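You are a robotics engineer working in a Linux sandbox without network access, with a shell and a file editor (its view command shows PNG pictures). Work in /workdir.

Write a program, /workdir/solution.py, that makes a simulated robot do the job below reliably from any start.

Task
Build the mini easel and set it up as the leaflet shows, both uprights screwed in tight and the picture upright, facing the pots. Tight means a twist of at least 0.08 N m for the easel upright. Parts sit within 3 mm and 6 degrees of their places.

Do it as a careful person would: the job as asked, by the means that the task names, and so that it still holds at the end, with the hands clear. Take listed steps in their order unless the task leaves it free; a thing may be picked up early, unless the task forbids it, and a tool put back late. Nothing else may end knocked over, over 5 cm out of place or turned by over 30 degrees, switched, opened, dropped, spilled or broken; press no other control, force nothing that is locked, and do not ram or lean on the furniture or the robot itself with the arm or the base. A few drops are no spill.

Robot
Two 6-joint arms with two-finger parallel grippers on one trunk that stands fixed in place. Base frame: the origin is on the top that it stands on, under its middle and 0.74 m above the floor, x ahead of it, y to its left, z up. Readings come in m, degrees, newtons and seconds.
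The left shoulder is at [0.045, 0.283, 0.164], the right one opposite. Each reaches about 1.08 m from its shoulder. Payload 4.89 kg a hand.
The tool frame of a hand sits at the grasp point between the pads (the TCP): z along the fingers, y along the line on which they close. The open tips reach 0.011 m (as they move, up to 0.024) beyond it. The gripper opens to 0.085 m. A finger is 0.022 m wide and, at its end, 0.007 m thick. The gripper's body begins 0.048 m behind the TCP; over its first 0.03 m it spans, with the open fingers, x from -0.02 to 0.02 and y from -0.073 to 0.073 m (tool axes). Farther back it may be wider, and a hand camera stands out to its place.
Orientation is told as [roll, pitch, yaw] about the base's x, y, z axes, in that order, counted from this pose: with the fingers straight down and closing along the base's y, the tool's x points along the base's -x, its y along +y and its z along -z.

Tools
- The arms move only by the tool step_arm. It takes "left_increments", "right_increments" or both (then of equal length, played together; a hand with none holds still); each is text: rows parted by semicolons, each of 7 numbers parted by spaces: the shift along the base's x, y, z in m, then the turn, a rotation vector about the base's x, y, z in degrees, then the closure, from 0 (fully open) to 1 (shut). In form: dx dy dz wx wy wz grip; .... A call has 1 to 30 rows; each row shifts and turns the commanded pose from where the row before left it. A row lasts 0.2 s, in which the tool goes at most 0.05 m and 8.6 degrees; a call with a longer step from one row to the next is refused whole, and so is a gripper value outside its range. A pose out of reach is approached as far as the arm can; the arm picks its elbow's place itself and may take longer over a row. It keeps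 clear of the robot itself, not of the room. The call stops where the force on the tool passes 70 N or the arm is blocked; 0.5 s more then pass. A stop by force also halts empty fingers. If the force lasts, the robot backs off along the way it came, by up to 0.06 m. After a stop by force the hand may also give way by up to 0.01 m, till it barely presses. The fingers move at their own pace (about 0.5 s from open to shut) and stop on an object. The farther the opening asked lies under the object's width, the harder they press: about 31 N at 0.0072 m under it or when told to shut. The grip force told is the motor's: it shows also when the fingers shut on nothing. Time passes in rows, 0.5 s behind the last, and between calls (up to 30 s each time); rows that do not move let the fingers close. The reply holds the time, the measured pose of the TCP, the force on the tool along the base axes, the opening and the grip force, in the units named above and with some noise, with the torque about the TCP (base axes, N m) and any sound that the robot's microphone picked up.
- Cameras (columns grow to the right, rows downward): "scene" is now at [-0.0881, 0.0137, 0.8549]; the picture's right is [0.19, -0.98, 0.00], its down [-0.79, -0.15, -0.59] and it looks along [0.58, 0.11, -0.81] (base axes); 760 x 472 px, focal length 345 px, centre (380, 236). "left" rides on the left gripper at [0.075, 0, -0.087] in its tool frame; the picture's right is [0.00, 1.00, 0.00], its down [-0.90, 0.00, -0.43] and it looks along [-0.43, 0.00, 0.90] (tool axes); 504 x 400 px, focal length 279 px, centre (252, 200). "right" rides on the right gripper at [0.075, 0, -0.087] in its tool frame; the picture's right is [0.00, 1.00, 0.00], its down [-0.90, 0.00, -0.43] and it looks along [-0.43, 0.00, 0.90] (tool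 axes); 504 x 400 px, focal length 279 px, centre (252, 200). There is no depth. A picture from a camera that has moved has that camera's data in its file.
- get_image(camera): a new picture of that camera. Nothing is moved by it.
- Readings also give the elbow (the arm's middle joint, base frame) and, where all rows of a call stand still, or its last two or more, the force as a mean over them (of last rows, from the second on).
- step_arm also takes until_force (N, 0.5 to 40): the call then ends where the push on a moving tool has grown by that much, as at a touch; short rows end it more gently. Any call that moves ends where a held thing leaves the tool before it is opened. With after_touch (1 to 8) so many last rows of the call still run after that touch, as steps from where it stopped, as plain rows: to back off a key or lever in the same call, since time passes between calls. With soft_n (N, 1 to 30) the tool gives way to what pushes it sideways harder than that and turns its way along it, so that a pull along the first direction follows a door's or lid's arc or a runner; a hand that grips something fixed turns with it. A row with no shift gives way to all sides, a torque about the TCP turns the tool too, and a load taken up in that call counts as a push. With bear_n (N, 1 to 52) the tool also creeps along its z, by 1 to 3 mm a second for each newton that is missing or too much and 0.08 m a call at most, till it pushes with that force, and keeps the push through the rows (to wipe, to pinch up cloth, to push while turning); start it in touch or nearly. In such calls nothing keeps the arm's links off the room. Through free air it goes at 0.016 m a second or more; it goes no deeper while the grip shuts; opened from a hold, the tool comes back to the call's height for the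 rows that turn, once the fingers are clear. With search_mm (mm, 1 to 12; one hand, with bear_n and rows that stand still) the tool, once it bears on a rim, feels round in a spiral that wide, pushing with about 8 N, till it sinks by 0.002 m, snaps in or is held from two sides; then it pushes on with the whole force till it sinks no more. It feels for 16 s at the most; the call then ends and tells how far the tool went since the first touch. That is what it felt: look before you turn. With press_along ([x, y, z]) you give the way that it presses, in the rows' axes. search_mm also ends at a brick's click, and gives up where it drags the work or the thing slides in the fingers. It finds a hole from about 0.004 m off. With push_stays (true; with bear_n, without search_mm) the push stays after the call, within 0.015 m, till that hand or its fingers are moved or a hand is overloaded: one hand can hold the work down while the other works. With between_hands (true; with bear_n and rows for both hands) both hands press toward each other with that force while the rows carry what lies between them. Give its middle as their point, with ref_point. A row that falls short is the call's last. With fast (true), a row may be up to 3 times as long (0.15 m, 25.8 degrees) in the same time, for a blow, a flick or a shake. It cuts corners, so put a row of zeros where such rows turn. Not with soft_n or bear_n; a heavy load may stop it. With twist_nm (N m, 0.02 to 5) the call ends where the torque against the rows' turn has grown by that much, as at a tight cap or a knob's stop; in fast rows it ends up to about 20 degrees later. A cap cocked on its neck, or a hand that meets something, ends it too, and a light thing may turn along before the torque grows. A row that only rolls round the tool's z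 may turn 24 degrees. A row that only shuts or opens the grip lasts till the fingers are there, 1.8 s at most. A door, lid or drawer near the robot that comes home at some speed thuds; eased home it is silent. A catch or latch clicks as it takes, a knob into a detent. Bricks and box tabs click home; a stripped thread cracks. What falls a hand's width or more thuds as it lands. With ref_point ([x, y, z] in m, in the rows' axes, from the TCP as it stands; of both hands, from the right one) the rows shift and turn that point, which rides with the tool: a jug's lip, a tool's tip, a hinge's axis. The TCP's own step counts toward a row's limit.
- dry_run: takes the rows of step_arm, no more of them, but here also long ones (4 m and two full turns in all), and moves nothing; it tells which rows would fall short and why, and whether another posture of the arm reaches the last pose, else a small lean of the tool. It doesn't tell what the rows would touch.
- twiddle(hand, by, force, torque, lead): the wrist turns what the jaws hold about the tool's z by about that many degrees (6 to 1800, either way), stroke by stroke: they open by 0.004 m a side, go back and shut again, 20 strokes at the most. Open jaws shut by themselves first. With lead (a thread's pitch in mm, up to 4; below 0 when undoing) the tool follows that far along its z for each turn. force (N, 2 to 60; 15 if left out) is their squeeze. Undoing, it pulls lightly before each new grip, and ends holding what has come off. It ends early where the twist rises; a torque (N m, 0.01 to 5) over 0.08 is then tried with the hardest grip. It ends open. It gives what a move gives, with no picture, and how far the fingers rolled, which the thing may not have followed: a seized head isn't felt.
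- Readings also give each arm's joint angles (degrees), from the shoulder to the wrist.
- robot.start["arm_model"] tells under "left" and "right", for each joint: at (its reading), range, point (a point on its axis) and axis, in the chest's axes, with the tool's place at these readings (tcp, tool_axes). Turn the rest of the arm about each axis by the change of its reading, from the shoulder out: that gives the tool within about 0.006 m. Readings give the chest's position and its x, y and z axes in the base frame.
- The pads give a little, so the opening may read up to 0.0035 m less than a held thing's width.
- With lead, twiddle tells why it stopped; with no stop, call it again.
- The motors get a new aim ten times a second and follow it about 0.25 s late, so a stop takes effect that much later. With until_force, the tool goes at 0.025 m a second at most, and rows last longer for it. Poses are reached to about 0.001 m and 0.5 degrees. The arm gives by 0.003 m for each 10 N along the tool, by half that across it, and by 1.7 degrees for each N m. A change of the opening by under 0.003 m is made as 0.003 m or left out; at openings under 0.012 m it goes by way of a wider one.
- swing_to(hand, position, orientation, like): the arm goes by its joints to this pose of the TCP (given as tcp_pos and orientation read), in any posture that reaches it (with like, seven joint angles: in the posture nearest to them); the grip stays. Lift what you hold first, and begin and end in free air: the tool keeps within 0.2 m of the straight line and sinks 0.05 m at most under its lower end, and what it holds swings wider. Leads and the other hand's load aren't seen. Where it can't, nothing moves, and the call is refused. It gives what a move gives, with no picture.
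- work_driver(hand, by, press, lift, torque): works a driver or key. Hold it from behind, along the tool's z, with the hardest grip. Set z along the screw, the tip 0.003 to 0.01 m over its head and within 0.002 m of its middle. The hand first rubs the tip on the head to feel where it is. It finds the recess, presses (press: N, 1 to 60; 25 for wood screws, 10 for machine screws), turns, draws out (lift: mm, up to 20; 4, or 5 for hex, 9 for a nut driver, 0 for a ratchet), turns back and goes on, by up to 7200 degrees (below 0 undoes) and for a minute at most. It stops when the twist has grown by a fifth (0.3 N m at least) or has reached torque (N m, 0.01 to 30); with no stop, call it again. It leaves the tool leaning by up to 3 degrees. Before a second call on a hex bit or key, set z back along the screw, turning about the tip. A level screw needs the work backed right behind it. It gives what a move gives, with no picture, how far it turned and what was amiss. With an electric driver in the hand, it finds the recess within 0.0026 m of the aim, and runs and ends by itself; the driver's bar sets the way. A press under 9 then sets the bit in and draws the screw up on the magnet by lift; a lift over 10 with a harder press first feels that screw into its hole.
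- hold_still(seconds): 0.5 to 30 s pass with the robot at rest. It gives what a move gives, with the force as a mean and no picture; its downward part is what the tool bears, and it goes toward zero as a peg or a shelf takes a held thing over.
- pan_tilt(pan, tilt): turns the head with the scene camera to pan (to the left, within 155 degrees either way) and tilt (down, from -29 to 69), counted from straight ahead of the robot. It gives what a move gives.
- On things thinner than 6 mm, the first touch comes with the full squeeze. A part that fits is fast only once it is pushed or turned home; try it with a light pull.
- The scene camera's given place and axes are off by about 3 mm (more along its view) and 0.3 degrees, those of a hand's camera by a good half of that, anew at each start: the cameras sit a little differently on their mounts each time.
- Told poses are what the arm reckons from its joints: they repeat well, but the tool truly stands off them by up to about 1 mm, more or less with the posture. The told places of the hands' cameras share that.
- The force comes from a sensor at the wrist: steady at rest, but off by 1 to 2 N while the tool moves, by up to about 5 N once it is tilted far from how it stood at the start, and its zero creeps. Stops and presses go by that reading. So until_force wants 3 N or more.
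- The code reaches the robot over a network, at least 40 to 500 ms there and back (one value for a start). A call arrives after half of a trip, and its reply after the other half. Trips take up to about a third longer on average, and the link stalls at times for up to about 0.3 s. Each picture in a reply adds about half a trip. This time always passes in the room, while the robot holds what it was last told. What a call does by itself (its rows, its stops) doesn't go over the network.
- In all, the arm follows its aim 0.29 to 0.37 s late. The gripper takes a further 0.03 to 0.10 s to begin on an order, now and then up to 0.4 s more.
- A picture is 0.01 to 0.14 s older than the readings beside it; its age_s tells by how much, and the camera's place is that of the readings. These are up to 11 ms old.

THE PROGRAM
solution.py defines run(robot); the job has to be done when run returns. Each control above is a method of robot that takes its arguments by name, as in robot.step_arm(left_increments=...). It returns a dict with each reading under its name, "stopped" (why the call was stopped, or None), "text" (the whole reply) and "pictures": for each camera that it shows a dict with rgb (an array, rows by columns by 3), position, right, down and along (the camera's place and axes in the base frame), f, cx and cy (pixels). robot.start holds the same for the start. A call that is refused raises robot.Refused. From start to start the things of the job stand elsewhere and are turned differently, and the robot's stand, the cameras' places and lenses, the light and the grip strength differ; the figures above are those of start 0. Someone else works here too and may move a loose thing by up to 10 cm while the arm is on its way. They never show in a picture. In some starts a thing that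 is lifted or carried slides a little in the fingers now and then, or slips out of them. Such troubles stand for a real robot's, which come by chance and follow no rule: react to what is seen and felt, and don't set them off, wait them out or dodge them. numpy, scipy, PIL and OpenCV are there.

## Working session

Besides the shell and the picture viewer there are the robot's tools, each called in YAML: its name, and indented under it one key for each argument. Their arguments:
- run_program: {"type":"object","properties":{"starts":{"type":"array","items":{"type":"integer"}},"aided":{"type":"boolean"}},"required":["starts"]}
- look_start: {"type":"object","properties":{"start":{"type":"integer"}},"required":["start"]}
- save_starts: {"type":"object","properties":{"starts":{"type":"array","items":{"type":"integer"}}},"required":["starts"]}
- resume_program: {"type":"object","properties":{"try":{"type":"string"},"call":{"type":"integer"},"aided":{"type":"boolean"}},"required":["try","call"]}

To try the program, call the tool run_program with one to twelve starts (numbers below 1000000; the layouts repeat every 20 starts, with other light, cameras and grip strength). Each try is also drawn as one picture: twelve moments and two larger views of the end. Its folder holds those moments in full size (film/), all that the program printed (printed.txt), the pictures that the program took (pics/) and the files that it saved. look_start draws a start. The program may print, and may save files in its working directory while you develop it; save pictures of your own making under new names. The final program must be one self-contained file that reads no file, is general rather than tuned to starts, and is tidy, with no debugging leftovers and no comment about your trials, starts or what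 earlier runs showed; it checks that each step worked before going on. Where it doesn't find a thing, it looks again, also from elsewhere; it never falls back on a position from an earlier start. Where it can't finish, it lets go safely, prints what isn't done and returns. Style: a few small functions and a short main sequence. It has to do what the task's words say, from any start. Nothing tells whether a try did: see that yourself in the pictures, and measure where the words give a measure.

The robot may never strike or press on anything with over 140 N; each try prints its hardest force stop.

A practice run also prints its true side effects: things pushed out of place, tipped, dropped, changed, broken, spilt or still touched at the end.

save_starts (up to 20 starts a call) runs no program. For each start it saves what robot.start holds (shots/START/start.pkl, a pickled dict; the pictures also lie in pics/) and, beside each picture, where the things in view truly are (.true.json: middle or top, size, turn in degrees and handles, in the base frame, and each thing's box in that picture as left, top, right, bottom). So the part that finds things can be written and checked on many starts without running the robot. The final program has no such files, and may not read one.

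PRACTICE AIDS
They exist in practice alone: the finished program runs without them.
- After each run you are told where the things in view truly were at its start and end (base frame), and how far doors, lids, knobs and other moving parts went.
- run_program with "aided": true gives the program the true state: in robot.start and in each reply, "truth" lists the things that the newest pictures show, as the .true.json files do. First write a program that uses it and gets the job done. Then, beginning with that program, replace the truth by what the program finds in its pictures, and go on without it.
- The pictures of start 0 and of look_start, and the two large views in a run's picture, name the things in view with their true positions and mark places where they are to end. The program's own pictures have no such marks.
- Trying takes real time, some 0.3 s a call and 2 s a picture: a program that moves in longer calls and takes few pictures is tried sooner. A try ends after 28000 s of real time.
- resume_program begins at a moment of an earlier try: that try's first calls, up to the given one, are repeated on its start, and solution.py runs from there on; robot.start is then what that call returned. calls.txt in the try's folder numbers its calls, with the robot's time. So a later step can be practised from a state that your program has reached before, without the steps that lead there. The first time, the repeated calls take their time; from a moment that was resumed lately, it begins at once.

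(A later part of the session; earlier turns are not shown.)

```bash
cd /workdir; cat src/d_arm.py src/h_main.py src/x_debug.py src/y_drop.py
```

```text
# ---------------------------------------------------------------- moving

def camera_pose(picture):
    turned = np.column_stack([picture[key] for key in ('right', 'down', 'along')])
    return pose(Rotation.from_matrix(turned).as_matrix(), 1000 * np.array(picture['position']))


class Arm:
    """One arm: its readings, the room that it has, and its moves."""

    def __init__(self, robot, name):
        self.robot, self.name, self.side = robot, name, 1 if name == 'left' else -1
        self.held, self.hold = None, None   # the thing in the fingers and its pose in the tool frame
        self.other, self.width = None, 85
        self.mishaps = []                   # the tool poses at which something went wrong
        self.read(robot.start)
        self.home = shift(500, self.side * 330, 380) @ DOWN
        self.eye = inv(self.pose) @ camera_pose(robot.start['pictures'][name])
        self.mount = SAME                   # how far the camera truly sits from its told place

    def read(self, reply):
        turned = Rotation.from_euler('xyz', reply[self.name + '_orientation'], degrees=True)
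        self.pose = pose(turned.as_matrix(), 1000 * np.array(reply[self.name + '_tcp_pos'])) @ DOWN
        self.opening = 1000 * reply[self.name + '_opening']
        self.force = np.array(reply[self.name + '_wrist_force'])
        if self.held and self.opening < self.grip_width - 4.5:
            self.held.pose, self.held = None, None
        if self.held:
            self.held.pose = self.pose @ self.hold

    def call(self, control, **arguments):
        """Calls a control of the robot and reads the reply."""
        try:
            reply = getattr(self.robot, control)(**arguments)
        except self.robot.Refused as refusal:
            raise Trouble('a move was refused: %s' % refusal)
        held = self.held
        self.read(reply)
        if held and not self.held:
            raise Slipped('the %s slipped out of the fingers' % held.name)
        return reply

    def unfold(self):
        """Brings an arm that starts in an unusual posture into the usual one, by way of standing upright."""
        start = self.robot.start
        model, joints = start['arm_model'][self.name], start[self.name + '_joint angles']
        if norm(self.balls(self.pose)[0][22] - 1000 * np.array(start[self.name + '_elbow'])) < 40:
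            return
        stations = np.array([joints, (joints[0], -15, 0, 40, 25, 90, joints[0]), (0, -15, 0, 40, 25, 90, 0), (0, -20, 0, 80, 60, 90, 0)])
        for joints in np.concatenate([np.linspace(*pair, 5)[1:] for pair in zip(stations, stations[1:])]):
            tool = SAME
            for point, axis, change in zip(np.array(model['point']), np.array(model['axis']), joints - model['at']):
                tool = tool @ shift(*point) @ turn(axis, change) @ shift(*-point)
            tool = shift(*start['chest position']) @ tool @ pose(np.transpose(model['tool_axes']), model['tcp']) @ DOWN
            with suppress(Trouble):
                self.call('swing_to', hand=self.name, position=list(tool[:3, 3]), like=list(joints),
                          orientation=list(Rotation.from_matrix(tool[:3, :3]).as_euler('xyz', degrees=True)))

    def balls(self, tool):
        """The arm with its wrist and camera at this tool pose, coarsely."""
        centres, radii = arm_balls(self.side, tool[None])[:2]
        return np.vstack([centres[0], apply(tool, [(0, 0, -130), (70, 0, -100), (-40, 0, -100)])]), np.r_[radii, 45, 35, 22]

    def room(self, tools, things, opening=None, load=None, beside=None, snug=False):
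        """For each tool pose, the least room left to things, the table, both arms and the joints' limits.

        load: points of a held thing in the tool frame; beside: the other arm's tool pose, if not the present one.
        The arm's links count their room threefold, and with snug so do the finger tips.
        """
        tools = np.reshape(tools, (-1, 4, 4))
        links, sizes, _, slack = arm_balls(self.side, tools)
        hand = hand_balls(round(np.clip(self.width if opening is None else opening, 0, 85)))
        weights = np.r_[np.full(len(sizes), 3), np.where(snug & (hand[:, 2] > -10), 3, 1)]
        if load is not None:
            hand = np.vstack([hand, np.column_stack([load, np.full(len(load), 2)])])
            weights = np.r_[weights, np.ones(len(load))]
        centres, radii = np.hstack([links, apply(tools, hand[:, :3])]), np.r_[sizes, hand[:, 3]]
        beside = self.other.pose if beside is None else beside
        free = gaps(centres, radii, [*things, hand_at(beside, self.other.opening)]) * weights
        few, (others, other_radii) = np.r_[0:len(sizes), len(sizes):len(radii):7], self.other.balls(beside)
        apart = cdist(centres[:, few].reshape(-1, 3), others).reshape(len(tools), len(few), -1) - other_radii - radii[few, None]
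        ends = few[len(sizes) - 7:]
        own = norm(centres[:, ends, None] - links[:, None, :18], axis=-1) - sizes[:18] - radii[ends, None]
        return np.min([3 * slack, free.min(1), apart.min((1, 2)), own.min((1, 2)) - 25], axis=0)

    def doubts(self, tools):
        """For each tool pose, how often something went wrong in a like one."""
        return sum((norm(tools[:, :2, 3] - mishap[:2, 3], axis=1) < 30) & (norm(tools[:, :3, :3] - mishap[:3, :3], axis=(1, 2)) < 0.6)
                   for mishap in self.mishaps)

    def leg(self, start, end, pace=40):
        """The poses from start to end that keep the wrist's roll within its range, or None."""
        for poses in sorted((glide(start, end, laps, pace) for laps in (0, -1, 1)), key=len):
            roll = arm_balls(self.side, np.concatenate([start[None], poses]))[2]
            if np.abs(np.diff(roll)).max() < 40:
                return poses

    def ways(self, start, goal):
        """Chains of poses from start to goal: straight, over the things, by a place in between, or by a side step."""
        def over(first, last, height, *midway):
            lifted = [shift(z=max(0, height - frame[2, 3])) @ frame for frame in (first, last)]
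            return [first, lifted[0], *midway, lifted[1], last]

        heights = np.arange(min(start[2, 3], goal[2, 3]) + 45, 520, 45)
        yield [start, goal]
        for height in heights:
            yield over(start, goal, height)
        for height, (x, y), like in product(heights[::2], [(620, 150), (480, 330)], (start, goal)):
            yield over(start, goal, height, shift(x, self.side * y, height) @ turn(Z, heading(like @ turn(Z, 90)) - 90) @ turn(X, 180))
        for *step, height in np.random.default_rng(0).uniform(-1, 1, (80, 7)) * (160, 160, 80, 30, 30, 30, 250):
            yield [start, *over(stepped(start, step), goal, 250 + height)]
            yield [*over(start, stepped(goal, step), 250 + height), goal]

    def route(self, goal, things):
        """The first way to the goal with ample room, else the roomiest free one, else None."""
        things = [thing for thing in things if thing is not self.held]
        load = apply(self.hold, self.held.skin) if self.held else None
        ends, best = np.array([self.pose, goal]), (-np.inf, None)
        end_room = self.room(ends, things, load=load)

        def spare(first, last):
            """How much room a leg lacks: 25 mm are wanted, but less near the ends of the route."""
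            poses = self.leg(first, last, 15)
            if poses is None:
                return -np.inf
            room = self.room(poses, things, load=load)
            wanted = (end_room - 3 + 0.15 * norm(poses[:, None, :3, 3] - ends[:, :3, 3], axis=-1)).min(1)
            return (room - np.minimum(25, wanted)).min() if room.min() >= min(3, end_room[0] - 1) else -np.inf

        for rank, way in enumerate(self.ways(*ends)):
            pairs, worth = [(a, b) for a, b in zip(way, way[1:]) if not np.allclose(a, b)] or [ends], -rank / 20
            if worth <= best[0]:
                break
            for pair in pairs:
                worth = min(worth, spare(*pair) - rank / 20) if worth > best[0] else -np.inf
            if worth > best[0]:
                best = worth, np.concatenate([self.leg(*pair) for pair in pairs])
        return best[1]

    def play(self, poses, **guards):
        """Sends the poses as rows, and tells why the arm stopped early, if it did."""
        grip = np.clip(1 - self.width / 85, 0, 1)
        for first in range(0, len(poses), 30):
            path = [self.pose, *poses[first:first + 30]]
            rows = [np.r_[between(a, b) * ([0.001] * 3 + [1] * 3), grip] for a, b in zip(path, path[1:])]
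            text = '; '.join(' '.join('%.6f' % value for value in row) for row in rows)
            stopped = self.call('step_arm', **{self.name + '_increments': text}, **guards)['stopped']
            if stopped:
                return stopped

    def line(self, goal, pace=40, **guards):
        return self.play(glide(self.pose, goal, pace=pace), **guards)

    def settle(self, goal):
        """Comes down on a near pose in slow moves, for the arm ignores very small corrections. Tells whether it got there."""
        if self.pose[2, 3] < goal[2, 3] + 6:
            self.line(shift(z=7) @ goal, 10)
        return not (self.line(shift(z=3) @ goal, 3, until_force=8) or self.line(goal, 2))

    def travel(self, goal, things):
        """Goes to the goal round the things, and tells whether there was a way."""
        poses = self.route(goal, things)
        if poses is None:
            return False
        stopped = self.play(poses)
        miss = between(self.pose, goal)
        if stopped or norm(miss[:3]) > 8 or norm(miss[3:]) > 4:
            raise Trouble('the %s arm did not get there (%s)' % (self.name, stopped))
        return True

    def fingers(self, width):
        self.width = width
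        self.play([self.pose])

    def take(self, thing, width):
        """Shuts the fingers, and tells whether they hold something of that width."""
        self.fingers(0)
        if width - min(4.5, width * 0.7) < self.opening < width + 3:
            self.held, self.hold, self.grip_width = thing, inv(self.pose) @ thing.pose, width
        return self.held is thing

    def release(self, spare=14):
        self.held = None
        self.fingers(self.opening + spare)

    def sight(self, tool, points, things):
        """The share of the points that the camera would show from this tool pose, clear of the fingers."""
        camera = tool @ self.eye
        x, y, depth = apply(inv(camera), points).T
        seen = (np.abs(x) < 0.85 * depth) & (y > -0.68 * depth) & (y < 0.13 * depth)
        for thing in things:
            frame = tool @ self.hold if thing is self.held else thing.pose
            for solid in thing.solids:
                seen &= ~solid.hides(frame, camera[:3, 3], points)
        return seen.mean()


def viewpoint(target, distance, yaw=0, tilt=0):
    """The tool pose that shows the target well, from that distance."""
    return shift(*target) @ turn(Z, yaw) @ turn(Y, tilt) @ DOWN @ shift(0.2 * distance - 75, 0, 87 - distance)


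# ---------------------------------------------------------------- the job

def persist(bench, step, *arguments, tries=10):
    """Does a step, and after a mishap takes a new look at the table and tries again."""
    trouble = None
    for attempt in range(tries):
        try:
            if trouble:
                bench.survey(bench.base)
                if isinstance(trouble, BadHold) or attempt % 3 == 0:
                    empty_hands(bench)
            return step(*arguments)
        except Trouble as mishap:
            trouble = mishap
            print('%s: %s' % (step.__name__, trouble))
            for arm in bench.arms:
                if arm.pose is not arm.home and not isinstance(trouble, Slipped):
                    arm.mishaps.append(arm.pose)
    raise trouble


def empty_hands(bench):
    for arm in bench.arms:
        if arm.held:
            set_down(bench, arm)


def cramped(bench):
    """Whether the leaflet keeps an arm from reaching out over its side of the table."""
    return any(arm.room(shift(520, arm.side * 450, 100) @ DOWN, [bench.leaflet])[0] < 0 for arm in bench.arms)


def build(bench):
    """Follows the leaflet, which is slid out of the arms' way meanwhile if need be."""
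    leaflet_place, moved = bench.leaflet.pose, cramped(bench)
    if moved:
        persist(bench, slide_leaflet, bench, shift(max(leaflet_place[0, 3], 200)) @ turn(Z, 90))
    try:
        for arm in bench.arms:
            persist(bench, bench.calibrate, arm)
        for name in STEPS:
            persist(bench, install, bench, bench.parts[name])
    finally:
        persist(bench, empty_hands, bench)
        if moved:
            persist(bench, slide_leaflet, bench, leaflet_place)
        for arm in bench.arms:
            persist(bench, bench.park, arm)


def run(robot):
    bench = Bench(robot)
    try:
        for arm in bench.arms:
            arm.unfold()
        persist(bench, bench.take_stock)
        build(bench)
        print('The easel is built.')
    except Trouble as trouble:
        missing = [name for name in STEPS if bench.parts[name] not in bench.seated]
        print('Gave up, because %s. Not in place: %s.' % (trouble, ', '.join(missing) or 'the leaflet or the hands'))


# ================================================================ development wrapper
import pickle, sys, time, traceback
_log = open('log.txt', 'w'); _events = []; _state = {'n': 0, 't': 0, 'truth': [], 'bench': None}
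np.set_printoptions(precision=1, suppress=True, linewidth=200)
def _say(*a): _log.write('%3d %6.1f ' % (_state['n'], _state['t']) + ' '.join(map(str, a)) + '\n'); _log.flush()
def _show(T): return 'None' if T is None else '(%.1f %.1f %.1f) y%.1f l%.1f' % (*T[:3, 3], heading(T), angle(T[:3, 2], Z))
class _Robot:
    def __init__(s, r): s.r, s.start, s.Refused = r, r.start, r.Refused
    def __getattr__(s, name):
        def call(**k):
            _state['n'] += 1
            try: rep = getattr(s.r, name)(**k)
            except s.Refused as e: _say('REFUSED', name, e); raise
            _state['t'] = rep.get('time', _state['t'])
            if name == 'get_image': _state['truth'] = rep.get('truth') or []; _say('pic', k['camera']); return rep
            a = k.get('hand') or ('left' if 'left_increments' in k else 'right' if 'right_increments' in k else None)
            extra = [l for l in rep['text'].split('\n') if not l.startswith(('time', 'left_', 'right_', 'chest', 'head pan', 'left joints', 'right joints'))]
            f = sys._getframe(1); chain = []
            while f and len(chain) < 7: chain.append(f.f_code.co_name); f = f.f_back
            who = '<'.join(c for c in chain if c not in ('call', 'play', 'persist', 'run', '_run', 'install', 'go', 'wrapped', 'travel', 'reach'))[:34]
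            extra = [l for l in extra if not l.startswith('stopped in row')] + (['STOP ' + rep['stopped'][:60]] if rep.get('stopped') else [])
            for h in ([a] if a else ['left', 'right']):
                _say(name[:4], h[0], who, len(k.get(h + '_increments', '').split(';')), {q: v for q, v in k.items() if 'incr' not in q and q != 'hand'} or '',
                     1000 * np.array(rep[h + '_tcp_pos']), np.array(rep[h + '_orientation']), 'F', np.array(rep[h + '_wrist_force']), 'op %.1f' % (1000 * rep[h + '_opening']), ' | '.join(extra).replace('; the commanded pose is now the measured one', '')[:200])
            return rep
        return call
def _snapshot():
    b = _state['bench']
    return {t.name + ('' if t.name != 'board' else str(i)): t.pose for i, t in enumerate(b.things())}
_fit = fit
def fit(group, views, things, spread, reach=12, pivot=None, calibrate=False):
    before = group[0].pose
    r = _fit(group, views, things, spread, reach, pivot, calibrate)
    t = group[0]; key = {'canvas': 'posy'}.get(t.name, t.name.split()[0])
    near = [1000 * np.array(u['centre']) for u in _state['truth'] if key in u['name'] and 'board' not in u['name']]
    err = min((t.centre() - c for c in near), key=norm) if near else ''
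    who = sys._getframe(1).f_code.co_name
    if who != 'refine': _say('  fit', who, t.name, [v.key for v in views], '%.2f %.2f' % r, _show(t.pose), 'moved', between(before, t.pose), 'err', err, as_step(views[0].arm.mount) if calibrate else '')
    _events.append(dict(n=_state['n'], who=who, name=t.name, views=[v.key for v in views], before=before, after=t.pose, r=r, poses=_snapshot(), mounts=[a.mount for a in _state['bench'].arms], spread=spread, reach=reach, pivot=pivot))
    return r
_refine = refine
def refine(thing, views, things, spreads, reach):
    r = _refine(thing, views, things, spreads, reach); key = {'canvas': 'posy'}.get(thing.name, thing.name.split()[0])
    near = [1000 * np.array(u['centre']) for u in _state['truth'] if key in u['name'] and 'board' not in u['name']]
    _say('  refine', thing.name, [v.key for v in views], '%.2f %.2f' % r, _show(thing.pose), 'mark %.2f' % mark_seen(thing, views), 'err', min((thing.centre() - c for c in near), key=norm) if near else '')
    _events.append(dict(n=_state['n'], who='refined', name=thing.name, views=[v.key for v in views], after=thing.pose, r=r, poses=_snapshot(), mounts=[a.mount for a in _state['bench'].arms]))
    return r
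_spot = spot
def spot(thing, rest, *a):
    for r in _spot(thing, rest, *a): _say('  spot', thing.name, '%.2f' % r[1], _show(r[0])); yield r
_picture = Bench.picture; _views = {}
def _pic(self, arm=None):
    _state['bench'] = self
    v = _picture(self, arm); v.key = '%03d_%s' % (_state['n'], arm.name if arm else 'scene')
    _views[v.key] = dict(tools=[a.pose for a in self.arms], openings=[a.opening for a in self.arms], tone=v.tone, held=[a.held and a.held.name for a in self.arms], poses=_snapshot())
    return v
Bench.picture = _pic
_init = Trouble.__init__
def _trouble(self, *a): _say('TROUBLE', *a); _init(self, *a)
Trouble.__init__ = _trouble
_run = run
def run(robot):
    t0 = time.process_time()
    try: _run(_Robot(robot))
    except Exception: traceback.print_exc(file=_log); _log.flush(); print('CRASH', traceback.format_exc()[-300:])
    pickle.dump((_events, _views), open('events.pkl', 'wb'))
    print('calls', _state['n'], 'time', _state['t'], 'cpu %.0f' % (time.process_time() - t0))

# ---- practice: forced drops
DROP = {'collar': 0.4, 'ledge': 0.6, 'clamp': 0.6, 'crest': 0.6, 'beaker': 0.6, 'tub': 0.6, 'upright': 0.08, 'canvas': 0.0}
_rng = None; _dropped = set(); _play = Arm.play
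def _dropping(self, poses, **guards):
    global _rng
    if _rng is None: _rng = np.random.default_rng(int(1e4 * self.robot.start['right_tcp_pos'][2] + 1e4 * self.robot.start['left_tcp_pos'][0]) + SEED)
    names = []; f = sys._getframe(1)
    while f: names.append(f.f_code.co_name); f = f.f_back
    if self.held and 'travel' in names and 'aims' in names and self.held.name not in _dropped and len(poses) > 5:
        _dropped.add(self.held.name)
        if _rng.random() < DROP[self.held.name.split()[0]]:
            k = int(len(poses) * _rng.uniform(0.25, 1)); _play(self, poses[:k]); _say('DROPPING', self.held.name, _show(self.held.pose))
            self.width = min(85, self.opening + 30); _play(self, [self.pose]); self.width = 0
            return _play(self, [self.pose])
    return _play(self, poses, **guards)
Arm.play = _dropping
SEED = 0
```

```bash
cd /workdir; cat src/e_see.py
```

```text
# ---------------------------------------------------------------- seeing

# Colours as log(red / green) and log(blue / green) less the table's, and how far they scatter.
COLOURS = {'table': (0, 0, 0.06), 'wood': (0.19, -0.19, 0.11), 'green': (-0.43, 0, 0.2), 'white': (-0.1, 0.17, 0.1),
           'pink': (0.4, 0.35, 0.22), 'blue': (-0.7, 0.9, 0.55), 'steel': (-0.1, 0.2, 0.12)}
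TABLE_GRID = shift(-100, -760, 0) @ np.diag([2.5, 2.5, 1, 1]), (340, 608)


# How far a thing may be off in shift and turn: flat on the table, level at any height, anyhow, in the fingers.
FLAT, LEVEL, LOOSE = (10, 10, 0.3, 0.05, 0.05, 10), (10, 10, 6, 0.05, 0.05, 10), (10, 10, 8, 15, 15, 15)
GRIPPED = (4, 0.5, 3, 0.3, 4, 0.3)


class View:
    """A picture, its camera, and the pixels that the robot itself leaves free."""

    def __init__(self, picture, arms, arm=None, tone=None):
        self.told, self.arm, self.rgb = camera_pose(picture), arm, np.asarray(picture['rgb'], np.float32)
        self.lens = np.array([[picture['f'], 0, picture['cx'] - 0.5], [0, picture['f'], picture['cy'] - 0.5], [0, 0, 1]])
        red, green, blue = cv2.split(cv2.GaussianBlur(self.rgb, (0, 0), 0.7) + 4)
        unclipped = np.maximum(red, green * (green / blue) ** 0.85)     # in bright light, red is the first to clip
        logs = np.log(np.dstack([np.where(red > 255, unclipped, red), green, blue]))
        self.chroma = logs[..., ::2] - logs[..., 1:2]
        self.free = np.ones(self.rgb.shape[:2], np.uint8)
        bodies = [apply(each.pose, solid.corners) for each in arms for solid in hand_at(each.pose, each.opening).solids]
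        ball = 1.15 * np.vstack([apply(turn(axis, 90), circle(1, 12)) for axis in (X, Y, Z)])
        bodies += [centre + radius * ball for each in arms if each is not arm for centre, radius in zip(*each.balls(each.pose))]
        self.free = self.clear_of(bodies, 4)
        if tone is None:
            table = self.free > self.clear_of([list(product((320, 700), (-490, 490), [0]))])
            tone = np.median(self.chroma[table], axis=0)
        self.tone = tone

    @property
    def camera(self):
        return self.told @ self.arm.mount if self.arm else self.told

    def project(self, points):
        """Pixels and depths of points."""
        local = apply(inv(self.camera), points) @ self.lens.T
        return local[:, :2] / np.maximum(local[:, 2:], 1), local[:, 2]

    def clear_of(self, bodies, margin=0):
        """The free pixels that none of these convex bodies covers."""
        mask = np.zeros_like(self.free)
        for corners in map(np.array, bodies):
            depth = self.project(corners)[1] - 15
            cuts = [corners[i] + (corners[j] - corners[i]) * depth[i] / (depth[i] - depth[j])
                    for i, j in product(np.flatnonzero(depth > 0), np.flatnonzero(depth <= 0))]
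            corners = np.array([*corners[depth > 0], *cuts])
            if len(corners):
                cv2.fillConvexPoly(mask, cv2.convexHull(self.project(corners)[0].round().astype(np.int32)), 1)
        return self.free * (1 - cv2.dilate(mask, np.ones((2 * margin + 1,) * 2, np.uint8)))

    def without(self, things, margin=1):
        return self.clear_of([apply(thing.pose, solid.corners) for thing in things for solid in thing.solids], margin)

    def likeness(self, colour, chroma):
        *centre, scatter = COLOURS[colour]
        return 1 / (1 + (((chroma - self.tone - centre) / scatter) ** 2).sum(-1) ** 2)

    def from_above(self, image, height):
        """An image of this camera, laid on the level plane at that height."""
        frame = inv(self.camera) @ shift(z=height) @ TABLE_GRID[0]
        warp = self.lens @ frame[:3, [1, 0, 3]]
        rows, columns = TABLE_GRID[1]
        flat = cv2.warpPerspective(image.astype(np.float32), warp, (columns, rows), flags=cv2.WARP_INVERSE_MAP | 1)
        return flat * (warp[2, 0] * np.arange(columns) + warp[2, 1] * np.arange(rows)[:, None] + warp[2, 2] > 0)


def outline(view, thing, things, gap=4):
    """Points on the thing's visible outline and hole rims.

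    Each comes with its outward image direction, its colour, whether it is on a rim and whether its own colour lies behind it.
    """
    eye, found = view.camera[:3, 3], []
    loops = [(apply(thing.pose, solid.corners), solid, 1) for solid in thing.solids]
    for x, y, z, radius, facing in thing.holes:
        rim = apply(thing.pose, circle(radius) + (x, y, z))
        if facing * unit(eye - rim[0]) @ thing.pose[:3, 2] > 0.35:
            loops.append((rim, thing.solids[0], -1))
    for corners, solid, sign in loops:
        pixels, depth = view.project(corners)
        order = cv2.convexHull(pixels.astype(np.float32), returnPoints=False)[:, 0]
        a, b = order, np.roll(order, -1)
        lengths = norm(pixels[b] - pixels[a], axis=1) * (np.minimum(depth[a], depth[b]) > 10)
        ends = np.cumsum(lengths)
        at = np.arange(1, ends[-1], max(ends[-1] / 400, gap if sign > 0 else gap / 2))
        i = np.searchsorted(ends, at)
        share = (1 - (ends[i] - at) / lengths[i]) / depth[b[i]]
        share = share / (share + (ends[i] - at) / lengths[i] / depth[a[i]])
        points = corners[a[i]] + share[:, None] * (corners[b[i]] - corners[a[i]])
        normals = sign * unit(pixels[b[i]] - pixels[a[i]])[:, ::-1] * (1, -1)
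        spots = view.project(points)[0].round().astype(int)
        keep = ((spots > 3) & (spots < np.array(view.free.shape[::-1]) - 4)).all(1)
        keep[keep] = view.free[spots[keep, 1], spots[keep, 0]] > 0
        beside = points + np.c_[normals, np.zeros(len(normals))] @ view.camera[:3, :3].T * (0.6 if sign > 0 else 0)
        faint = np.zeros(len(points), bool)
        for other in things:
            for piece in other.solids:
                if piece is not solid or other is not thing:
                    keep &= ~piece.hides(other.pose, eye, beside)
                    if sign > 0 and piece.colour == solid.colour:
                        behind = piece.hides(other.pose, eye, eye + 10 * (beside - eye))
                        keep &= ~behind | (other is not thing)
                        faint |= behind
        found += [(points[i], normals[i], solid.colour, sign < 0, faint[i]) for i in np.flatnonzero(keep)]
    return [np.array(column) for column in zip(*found)]


def find_edges(view, pixels, normals, colours, reach):
    """Along each normal, the offset of the likeliest border of that colour, and how clear it is."""
    offsets = np.arange(-reach - 3, reach + 3.1, 0.5)
    line = pixels[:, None] + offsets[:, None] * normals[:, None]
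    sideways = normals[:, None, ::-1] * (1, -1)
    sample = lambda image, at: cv2.remap(image, at.astype(np.float32), None, cv2.INTER_LINEAR, borderMode=cv2.BORDER_REPLICATE)
    rgb = np.mean([sample(view.rgb, line + k * sideways) for k in (-1.2, 0, 1.2)], axis=0)
    opponent = rgb @ np.array([[2, -2, 0], [0, -2, 2], [0.33, 0.33, 0.33]]).T / (rgb.mean((1, 2), keepdims=True) + 30)
    slope = norm(opponent[:, 4:] - opponent[:, :-4], axis=-1)[:, 2:-2]
    chroma, like = sample(view.chroma, line), np.zeros(line.shape[:2])
    for colour in set(colours):
        like[colours == colour] = view.likeness(colour, chroma[colours == colour])
    inner, outer = like[:, :-8], like[:, 8:]
    clear = np.sqrt(slope) * (0.15 + inner) * (1 - 0.6 * outer) * (sample(view.free, line) > 0)[:, 4:-4]
    peaks = (slope[:, 1:-1] >= slope[:, 2:]) & (slope[:, 1:-1] > slope[:, :-2])
    offsets = offsets[5:-5]
    best = (clear[:, 1:-1] * peaks * np.exp(-0.5 * (offsets / reach) ** 2)).argmax(1)
    rows = np.arange(len(best))
    before, peak, after = (slope[rows, best + k] for k in range(3))
    fine = 0.25 * (before - after) / np.minimum(before - 2 * peak + after, -1e-6)
    return offsets[best] + fine.clip(-0.3, 0.3), clear[rows, best + 1] * peaks[rows, best] * (peak > 0.05)


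def fit(group, views, things, spread, reach=12, pivot=None, calibrate=False):
    """Moves a rigid group of things until its outline lies on the pictures' edges.

    spread: how far it may be off, in the pivot's frame; reach: how far, in mm, edges are sought at first;
    calibrate: also corrects the camera's mount.
    Returns the share of the outline that is confirmed, and a score that also minds faint edges and hole rims.
    """
    start, moved, arm = [thing.pose for thing in group], np.zeros(12), views[0].arm
    pivot = shift(*group[0].centre()) if pivot is None else pivot
    mount = as_step(arm.mount) if calibrate else np.zeros(6)
    stiffness = 1 / np.r_[spread, np.array([2, 2, 2, 0.2, 0.2, 0.2]) * (1 if calibrate else 1e-3)] ** 2
    near = [thing for thing in things if thing not in group and None not in thing.colours] + group
    for stage in (1, 0.7, 0.45, 0.3, 0.15, 0.05, 0):
        rows = []
        for view, thing in product(views, group):
            seen = outline(view, thing, near)
            if seen:
                points, normals, colours, rims, faint = seen
                pixels, depth = view.project(points)
                scale = view.lens[0, 0] / depth
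                offsets, clear = find_edges(view, pixels, normals, colours, round(2.5 + stage * reach * scale.mean()))
                local = np.c_[normals, -((pixels - view.lens[:2, 2]) * normals).sum(1) / view.lens[0, 0]] * scale[:, None]
                push, lever = local @ view.camera[:3, :3].T @ pivot[:3, :3], apply(inv(pivot), points) - moved[:3]
                own = np.cross(apply(inv(view.camera), points), local)
                slopes = np.c_[push, np.radians(np.cross(lever, push)), -local, -np.radians(own)]
                slack = 0.6 + (0.4 if view.arm else 4) * scale + 0.5 * stage * reach * scale
                rows.append((slopes, offsets, np.minimum(clear / 0.3, 1), slack, rims, faint))
        if not rows:
            return 0, 0
        slopes, misses, weights, slack, rims, faint = map(np.concatenate, zip(*rows))
        step = np.zeros(12)
        for width in (2, 1, 0.7, 0.5):
            trust = weights * (1 - 0.6 * faint) / (1 + ((misses - slopes @ step) / (width * slack)) ** 2) ** 2 / (2 * slack) ** 2
            step = np.linalg.solve(slopes.T * trust @ slopes + np.diag(stiffness),
                                   slopes.T * trust @ misses - stiffness * (moved + np.r_[np.zeros(6), mount]))
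        moved += step
        for thing, first in zip(group, start):
            thing.pose = pivot @ nudge(moved[:6]) @ inv(pivot) @ first
        if calibrate:
            arm.mount = nudge(mount + moved[6:])
    confirmed = (np.abs(misses - slopes @ step) < slack) & (weights > 0.25)
    support = confirmed.sum() / max((confirmed | ~faint).sum(), 25)
    return support, (support + min(support, confirmed.mean()) + (confirmed[rims].sum() + 4) / (rims.sum() + 6)) / 2


def mark_seen(thing, views):
    """How plainly the pictures show a grey or blue spot where the thing has its mark (0.5 if they cannot tell)."""
    scores = []
    for view in views if thing.mark else ():
        point = apply(thing.pose, [thing.mark])
        pixel, depth = view.project(point)
        column, row = pixel[0].round().astype(int)
        size = int(5 * view.lens[0, 0] / max(depth[0], 50))
        patch = np.s_[max(row - size, 0):row + size + 1, max(column - size, 0):column + size + 1]
        if (size > 1 and min(row, column) > 0 and view.free[patch].sum() == (2 * size + 1) ** 2
                and not thing.solids[0].hides(thing.pose, view.camera[:3, 3], point)[0]):
            red, chroma = view.rgb[patch][..., 0] + 4, view.chroma[patch] - view.tone
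            warmth = red * (1 - 0.6 * np.exp(chroma[..., 1] - chroma[..., 0]))
            scores.append(np.clip(1 - warmth.min() / (0.4 * np.median(red)), 0, 1))
    return np.mean(scores) if scores else 0.5


def spot(thing, rest, views, things, edge):
    """Where on the table the pictures show the colour and the footprint of the thing, resting that way.

    Yields up to three poses, the likeliest first, each with its match (1 at best).
    """
    alike = [other for other in things if other.colours & (thing.colours | {'white'})]
    corners = apply(rest, thing.corners)
    low, high = apply(rest, thing.solids[0].corners)[:, 2].min(), apply(rest, thing.solids[0].corners)[:, 2].max()
    rim = -8 if thing.solids[0].colour == 'white' else 35      # a grey floor would pass for white
    table = list(product((-90, 710 + rim), (edge - rim, edge + 1200 + rim), [0]))
    votes, seen, main = 0, 0, 0
    for view in views:
        free = (1 - view.clear_of([table])) * view.without([other for other in alike if other.name != 'base'])
        weight = free * (1 + view.without(alike)) / 2       # the base's wood counts half, for a part may lie on it
        likes = [weight * view.likeness(solid.colour, view.chroma) for solid in thing.solids if solid.colour != 'steel']
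        main = np.maximum(main, view.from_above(likes[0], (low + high) / 2))
        for height in low + (high - low) * np.array([0.2, 0.55, 0.9]):
            votes, seen = votes + view.from_above(np.max(likes, axis=0), height), seen + view.from_above(free, height)
    evidence, poses, matches = votes / np.maximum(seen, 2) * (cv2.dilate(main, np.ones((21, 21))) > 0.4), [], []
    middle = (corners.min(0) + corners.max(0)) * (0.5, 0.5, 0)
    size = int(norm((corners - middle)[:, :2], axis=1).max() / 2.5) + 8
    standing = thing.solids[0].is_round and abs(rest[2, 2]) > 0.9
    for yaw in [0] if standing else np.arange(0, 180, min(10, 180 / size)):
        poses.append(turn(Z, yaw) @ shift(*-middle) @ rest)
        cells = (apply(poses[-1], thing.corners)[:, 1::-1] / 2.5 + size).round().astype(np.int32)
        inside = cv2.fillConvexPoly(np.zeros((2 * size + 1,) * 2, np.uint8), cv2.convexHull(cells), 1)
        around = cv2.dilate(inside, np.ones((13, 13), np.uint8)) - cv2.dilate(inside, np.ones((3, 3), np.uint8))
        matches.append(cv2.filter2D(evidence, -1, inside / inside.sum() - 0.6 * around / around.sum(), borderType=0))
    matches = np.array(matches)
    matches[:, :94] = 0     # where the robot stands
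    for _ in range(3):
        best, row, column = np.unravel_index(matches.argmax(), matches.shape)
        if matches[best, row, column] > 0.3:
            yield shift(*apply(TABLE_GRID[0], [(row, column, 0)])[0]) @ poses[best], matches[best, row, column]
        matches[:, max(row - 16, 0):row + 17, max(column - 16, 0):column + 17] = 0


def refine(thing, views, things, spreads, reach):
    """Fits the thing either way round, freer only where that fits better. Returns its confirmed share and a score."""
    tries, first = [], thing.pose
    turns = [0] if thing.solids[0].is_round and abs(first[2, 2]) > 0.7 else [0, 180]
    for start in [thing.turned(turn(Z, yaw)) for yaw in turns]:
        for freedom, spread in enumerate(spreads):
            thing.pose = start
            if spread is not LOOSE:
                thing.pose = thing.levelled()
            support, score = fit([thing], views, things, spread, reach)
            tries.append((score + support * mark_seen(thing, views) - 0.06 * freedom, support, thing.pose))
    score, support, thing.pose = max(tries, key=lambda tried: tried[0])
    return support, score


def table_edge(view):
    """The y of the right edge of the table, which is 1200 mm long and lighter than the floor."""
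    green, like = view.rgb[..., 1], view.likeness('table', view.chroma)
    light = green > 0.7 * np.median(view.from_above(green, 0)[170:310, 150:450])
    votes = view.from_above((light * (0.3 + (like > 0.1)) - 0.5) * view.free, 0)[10:320].sum(0)
    return apply(TABLE_GRID[0], [(0, np.convolve(votes, np.ones(480), 'valid').argmax(), 0)])[0, 1]
```

```bash
cd /workdir; cat src/f_bench.py; cat t45.py; cat t44.py
```

```text
# ---------------------------------------------------------------- finding things

class Bench:
    """The two arms, and all that is known of the table."""

    def __init__(self, robot):
        self.robot, self.arms = robot, (Arm(robot, 'left'), Arm(robot, 'right'))
        self.arms[0].other, self.arms[1].other = self.arms[::-1]
        self.parts, self.leaflet, self.fixtures = make_parts(), make_leaflet(), []
        self.base, self.seated, self.tones = self.parts['base'], [], {}

    def things(self, *but):
        return [thing for thing in (self.leaflet, *self.parts.values(), *self.fixtures)
                if thing.pose is not None and thing not in but]

    def loose(self):
        held = [arm.held for arm in self.arms]
        return [thing for thing in (self.leaflet, *self.parts.values()) if thing not in self.seated + held]

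    def holder(self, part):
        return next((arm for arm in self.arms if arm.held is part), None)

    def on_table(self, points):
        return (points[..., 0].max(-1) < 690) & (np.abs(points[..., 1] - self.edge - 600).max(-1) < 570)

    def arm_for(self, thing):
        return self.arms[int(thing.centre()[1] < 0)]

    def picture(self, arm=None):
        name = arm.name if arm else 'scene'
        view = View(self.robot.get_image(camera=name)['pictures'][name], self.arms, arm, self.tones.get(name))
        self.tones[name] = view.tone
        return view

    def go(self, arm, goals, margin=10, ghosts=()):
        """Takes the arm to the first of these poses that has room and a free way, and tells whether there was one.

        ghosts: things to come, for which the pose has to leave room too.
        """
        load = apply(arm.hold, arm.held.skin) if arm.held else None
        roomy = (goal for goal in goals if arm.room(goal, [*self.things(arm.held), *ghosts], load=load)[0] > margin)
        return any(arm.travel(goal, self.things()) for goal in islice(roomy, 6))

    def park(self, arm, ghosts=()):
        """Takes the arm to a high place on its own side, from where it overlooks that half of the table."""
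        if np.allclose(arm.pose, arm.home, atol=0.05) and arm.room(arm.pose, [*self.things(arm.held), *ghosts])[0] > 10:
            return
        places = [*product((480, 430), (330, 260, 190)), *product((560, 640, 720), (330, 420, 240))]
        if self.go(arm, [viewpoint((x, arm.side * y, 0), 470, 0, 12) for x, y in places], 15, ghosts):
            arm.home = arm.pose

    def reach(self, arm, goals, margin=10):
        """Like go, with the other arm out of the way first."""
        self.park(arm.other)
        if not self.go(arm, goals, margin):
            raise NoRoom('the %s arm has no free way' % arm.name)

    def reseat(self):
        for part in self.seated:
            part.pose = None if self.base.pose is None else self.place_of(part)

    def search(self, thing, views):
        """Finds a thing anywhere on the table or on the base, or leaves its pose None."""
        best, spreads = (0, None), [FLAT] if thing in (self.base, self.leaflet) else [LEVEL, LOOSE]
        for thing.pose, match in (found for rest in thing.rests for found in spot(thing, rest, views, self.things(thing), self.edge)):
            support, score = refine(thing, views, self.things(), spreads, 12 + thing.radius / 20)
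            if thing.on_decoy() or gaps(apply(thing.pose, thing.skin), 0, {self.base} & {*self.things(thing)}, table=False).min() < -8:
                continue
            if support > 0.6 and score + match > best[0]:
                best = score + match, thing.pose
            if support > 0.8 and match > 0.5:
                break
        thing.pose = best[1]

    def update(self, views, things):
        """Forgets those of the things that are not where they were, and searches for all that are missing."""
        for thing in things:
            if thing.pose is not None and (thing.on_decoy() or fit([thing], views, self.things(), FLAT, 4)[0] < 0.55):
                thing.pose = None
        self.reseat()
        for thing in things:
            if thing.pose is None:
                self.search(thing, views)
                self.reseat()

    def survey(self, *wanted):
        """Looks over the table, and from other places as long as something is missing."""
        for arm in self.arms:
            self.park(arm)
        views = [self.picture(arm) for arm in (*self.arms, None)]
        self.update(views, self.loose())
        for (x, y), arm in product([(500, 100), (320, 350), (560, 480), (640, 200)], self.arms):
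            if any(thing.pose is None for thing in self.loose()):
                self.park(arm.other)
                if self.go(arm, [viewpoint((x, arm.side * y, 0), 440, yaw, 12) for yaw in (0, 60, -60, 120, -120)]):
                    views = views[-5:] + [self.picture(arm), self.picture()]
                    self.update(views, [thing for thing in self.loose() if thing.pose is None])
        for thing in wanted:
            if thing.pose is None:
                thing.decoys = []
                self.search(thing, views)
            if thing.pose is None:
                raise Trouble('the %s is nowhere to be seen' % thing.name)

    def look(self, arm, thing, count):
        """Close pictures of a thing, from well apart directions."""
        centre, points, views = thing.centre(), apply(thing.pose, thing.skin[::5]), []
        tools = np.array([viewpoint(centre, distance + thing.radius, yaw, tilt)
                          for distance in (150, 230) for yaw in range(0, 360, 30) for tilt in (-15, 40)])
        room = arm.room(tools, self.things(), beside=arm.other.home)
        tools, room = tools[room > 20], room[room > 20]
        if not len(tools):
            raise NoRoom('the %s arm cannot get a view of the %s' % (arm.name, thing.name))
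        rays = (tools @ arm.eye)[:, :3, 3] - centre
        worth = [arm.sight(tool, points, self.things(thing)) for tool in tools] - norm(rays, axis=1) / 400 + room / 80
        worth -= arm.doubts(tools)
        rolls = arm_balls(arm.side, tools)[2]
        for _ in range(count):
            effort = np.abs(rolls - arm_balls(arm.side, arm.pose[None])[2]) + angle(tools[:, :3, 2], arm.pose[:3, 2])
            self.reach(arm, tools[np.argsort(effort / 500 - worth)[:8]])
            views.append(self.picture(arm))
            worth += np.minimum(angle(rays, views[-1].camera[:3, 3] - centre), 40) / 40
        return views

    def measure(self, part):
        """Measures a loose part from close by, and tells its ways of lying apart. Returns the confirmed share of its outline."""
        views, things, centre = self.look(self.arm_for(part), part, 3), self.things(), part.centre()
        starts = [part.pose] + [found for rest in part.rests for found, _ in spot(part, rest, views, self.things(part), self.edge)
                                if norm(apply(found, [part.middle])[0, :2] - centre[:2]) < 20 + part.radius / 2]
        tries = []
        for rank, part.pose in enumerate(starts):
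            refine(part, views, things, [LEVEL, LOOSE], 8)
            support, score = refine(part, views, things, [LEVEL, LOOSE], 2)
            sunk = np.clip(-gaps(apply(part.pose, part.corners), 0, self.things(part)).min(), 1.5, 8)
            tries.append((score - sunk / 50 - 0.03 * bool(rank), support, part.pose))
        _, support, part.pose = max(tries, key=lambda tried: tried[0])
        if support < 0.62:
            part.pose = None
            raise Trouble('the %s is not where it was' % part.name)
        part.pose = shift(z=max(0, -apply(part.pose, part.corners)[:, 2].min())) @ part.pose
        return support

    def find_again(self, part, arm, spread):
        """A last look at a part, from where the arm is."""
        view = self.picture(arm)
        for reach in (5, 2):
            support = fit([part], [view], self.things(), spread, reach)[0]
        if support < 0.6:
            raise Trouble('the %s has moved' % part.name)

    def measure_easel(self, views):
        group = [self.base] + [part for part in self.seated if 'upright' in part.name]
        for reach in (6, 2):
            support = fit(group, views, self.things(*[arm.held for arm in self.arms]), FLAT, reach)[0]
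            self.reseat()
        if support < 0.55:
            raise Trouble('the easel is not where it was')

    def measure_hold(self, arm, again=False):
        """Measures how the held thing sits in the fingers. Returns the picture, with that thing masked out."""
        view, thing, pivot = self.picture(arm), arm.held, arm.pose @ shift(z=10)
        before = apply(thing.pose, thing.corners)
        support = fit([thing], [view], self.things(), np.array(GRIPPED) / 8, 2, pivot)[0] if again else 0
        best = support, support, thing.pose
        for swing, sag in product((0, 9, -9, 18, -18), np.arange(0, thing.radius / 4, 8)):
            if best[1] < 0.92:
                thing.pose = pivot @ shift(*-sag * pivot[2, :3] * (1, 0, 1)) @ turn(Y, swing) @ shift(z=-10) @ arm.hold
                for reach in (6, 2):
                    support = fit([thing], [view], self.things(), GRIPPED, reach, pivot)[0]
                slid = norm(apply(thing.pose, thing.corners) - before, axis=1).max()
                best = max(best, (support - np.sqrt(slid) / 20, support, thing.pose), key=lambda tried: tried[0])
        if best[1] < 0.55:
            raise BadHold('the %s has moved in the fingers' % thing.name)
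        thing.pose, arm.hold = best[2], inv(arm.pose) @ best[2]
        view.free = view.without([thing], 4)
        return view

    def place_of(self, part):
        return self.base.pose @ shift(*STEPS[part.name][0])

    def confirm(self, part, arm):
        """Looks whether the part sits in its place, and counts it as built in if so."""
        for count in (2, 3):
            part.pose = self.place_of(part)
            views = self.look(arm, part, count)
            self.measure_easel(views)
            part.pose = self.place_of(part)
            for reach in (6, 2):
                support = fit([part], views, self.things(), (4, 4, 4, 1, 1, 1), reach)[0]
            if support < 0.72:
                part.pose = None
            elif norm(between(self.place_of(part), part.pose)[:3]) < 2.5:
                self.seated.append(part)
                self.reseat()
                return True
        return False

    def calibrate(self, arm):
        """Corrects the camera's mount by pictures of the base from three sides."""
        views = []
        for yaw in (90, -90, 170 * arm.side):
            self.reach(arm, [viewpoint(self.base.centre(), distance, yaw + off) for off in (0, 25, -25) for distance in (280, 340)])
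            views.append(self.picture(arm))
        refine(self.base, views, self.things(), [FLAT], 8)
        if fit([self.base], views, self.things(), FLAT, 4, calibrate=True)[0] < 0.7:
            arm.mount = SAME
            raise Trouble('the base is not where it was')

    def take_stock(self):
        """The first look: the leaflet and the table's edge, then all the parts and their boards."""
        view = self.picture()
        self.edge = table_edge(view)
        self.fixtures = make_room(self.edge)
        self.update([view], [self.leaflet, self.base, self.parts['canvas']])
        self.survey(self.leaflet, self.base)
        for name, board in make_boards().items():
            if self.parts[name].pose is not None:
                marker = self.parts[name].pose
                self.fixtures.append(board.at(shift(*marker[:2, 3]) @ turn(Z, heading(marker))))
"""the state at a measure that ended at call n: t45.py run.start n name"""
from st import *
run,n,name=sys.argv[1],int(sys.argv[2]),sys.argv[3]
def measured(run,n,name):
    b,r,views,e=state(run,n); p=b.parts[name]; ev=pickle.load(open(r+'/events.pkl','rb'))[0]
    es=[e for e in ev if e['n']<=n and e['who']=='refined' and e['name']==name]; es=[e for e in es if e['n']==es[-1]['n']]
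    e=max(es,key=lambda e:e['r'][1]); p.pose=e['after']; b.seated=[b.parts[k] for k in list(STEPS)[:list(STEPS).index(name)]]
    return b,p,[view_of(r,k,views,e['mounts']) for k in e['views']]
if __name__=='__main__':
    b,p,V=measured(run,n,name); print('local',show(inv(b.base.pose)@p.pose))
    grid([draw(v,b.things(),1,True,True,[p]) for v in V],3)
    explain(b,p)
from st import *
b,r,views,e=state('28.207',143); p=b.parts['upright 2']; b.seated=[b.parts['upright 1']]
ev=pickle.load(open(r+'/events.pkl','rb'))[0]; p.pose=max([e for e in ev if e['n']==143 and e['who']=='refined'],key=lambda e:e['r'][1])['after']
print(apply(inv(b.base.pose)@p.pose,[(0,0,0),(0,0,222)]))
explain(b,p)
ch=holds(b,p); print([round(c[3]) for c in ch])
for s,arm,tool,w,o in picks(b,p,p.pose,ch)[:6]: 
    arm.width=o; g=shift(*LIFT)@p.pose@tool
    print('%.0f'%s,arm.name,tool[:3,3],o,arm.room(g,b.things()),arm.route(g,b.things()) is not None, next(meetings(b,arm,p,inv(tool),w,ch),None) is not None)
def go(arm,goals,m): print('push',arm.name,show(goals[0])); return False
b.go=go; b.park=lambda *a:0; dislodge(b,p)
```

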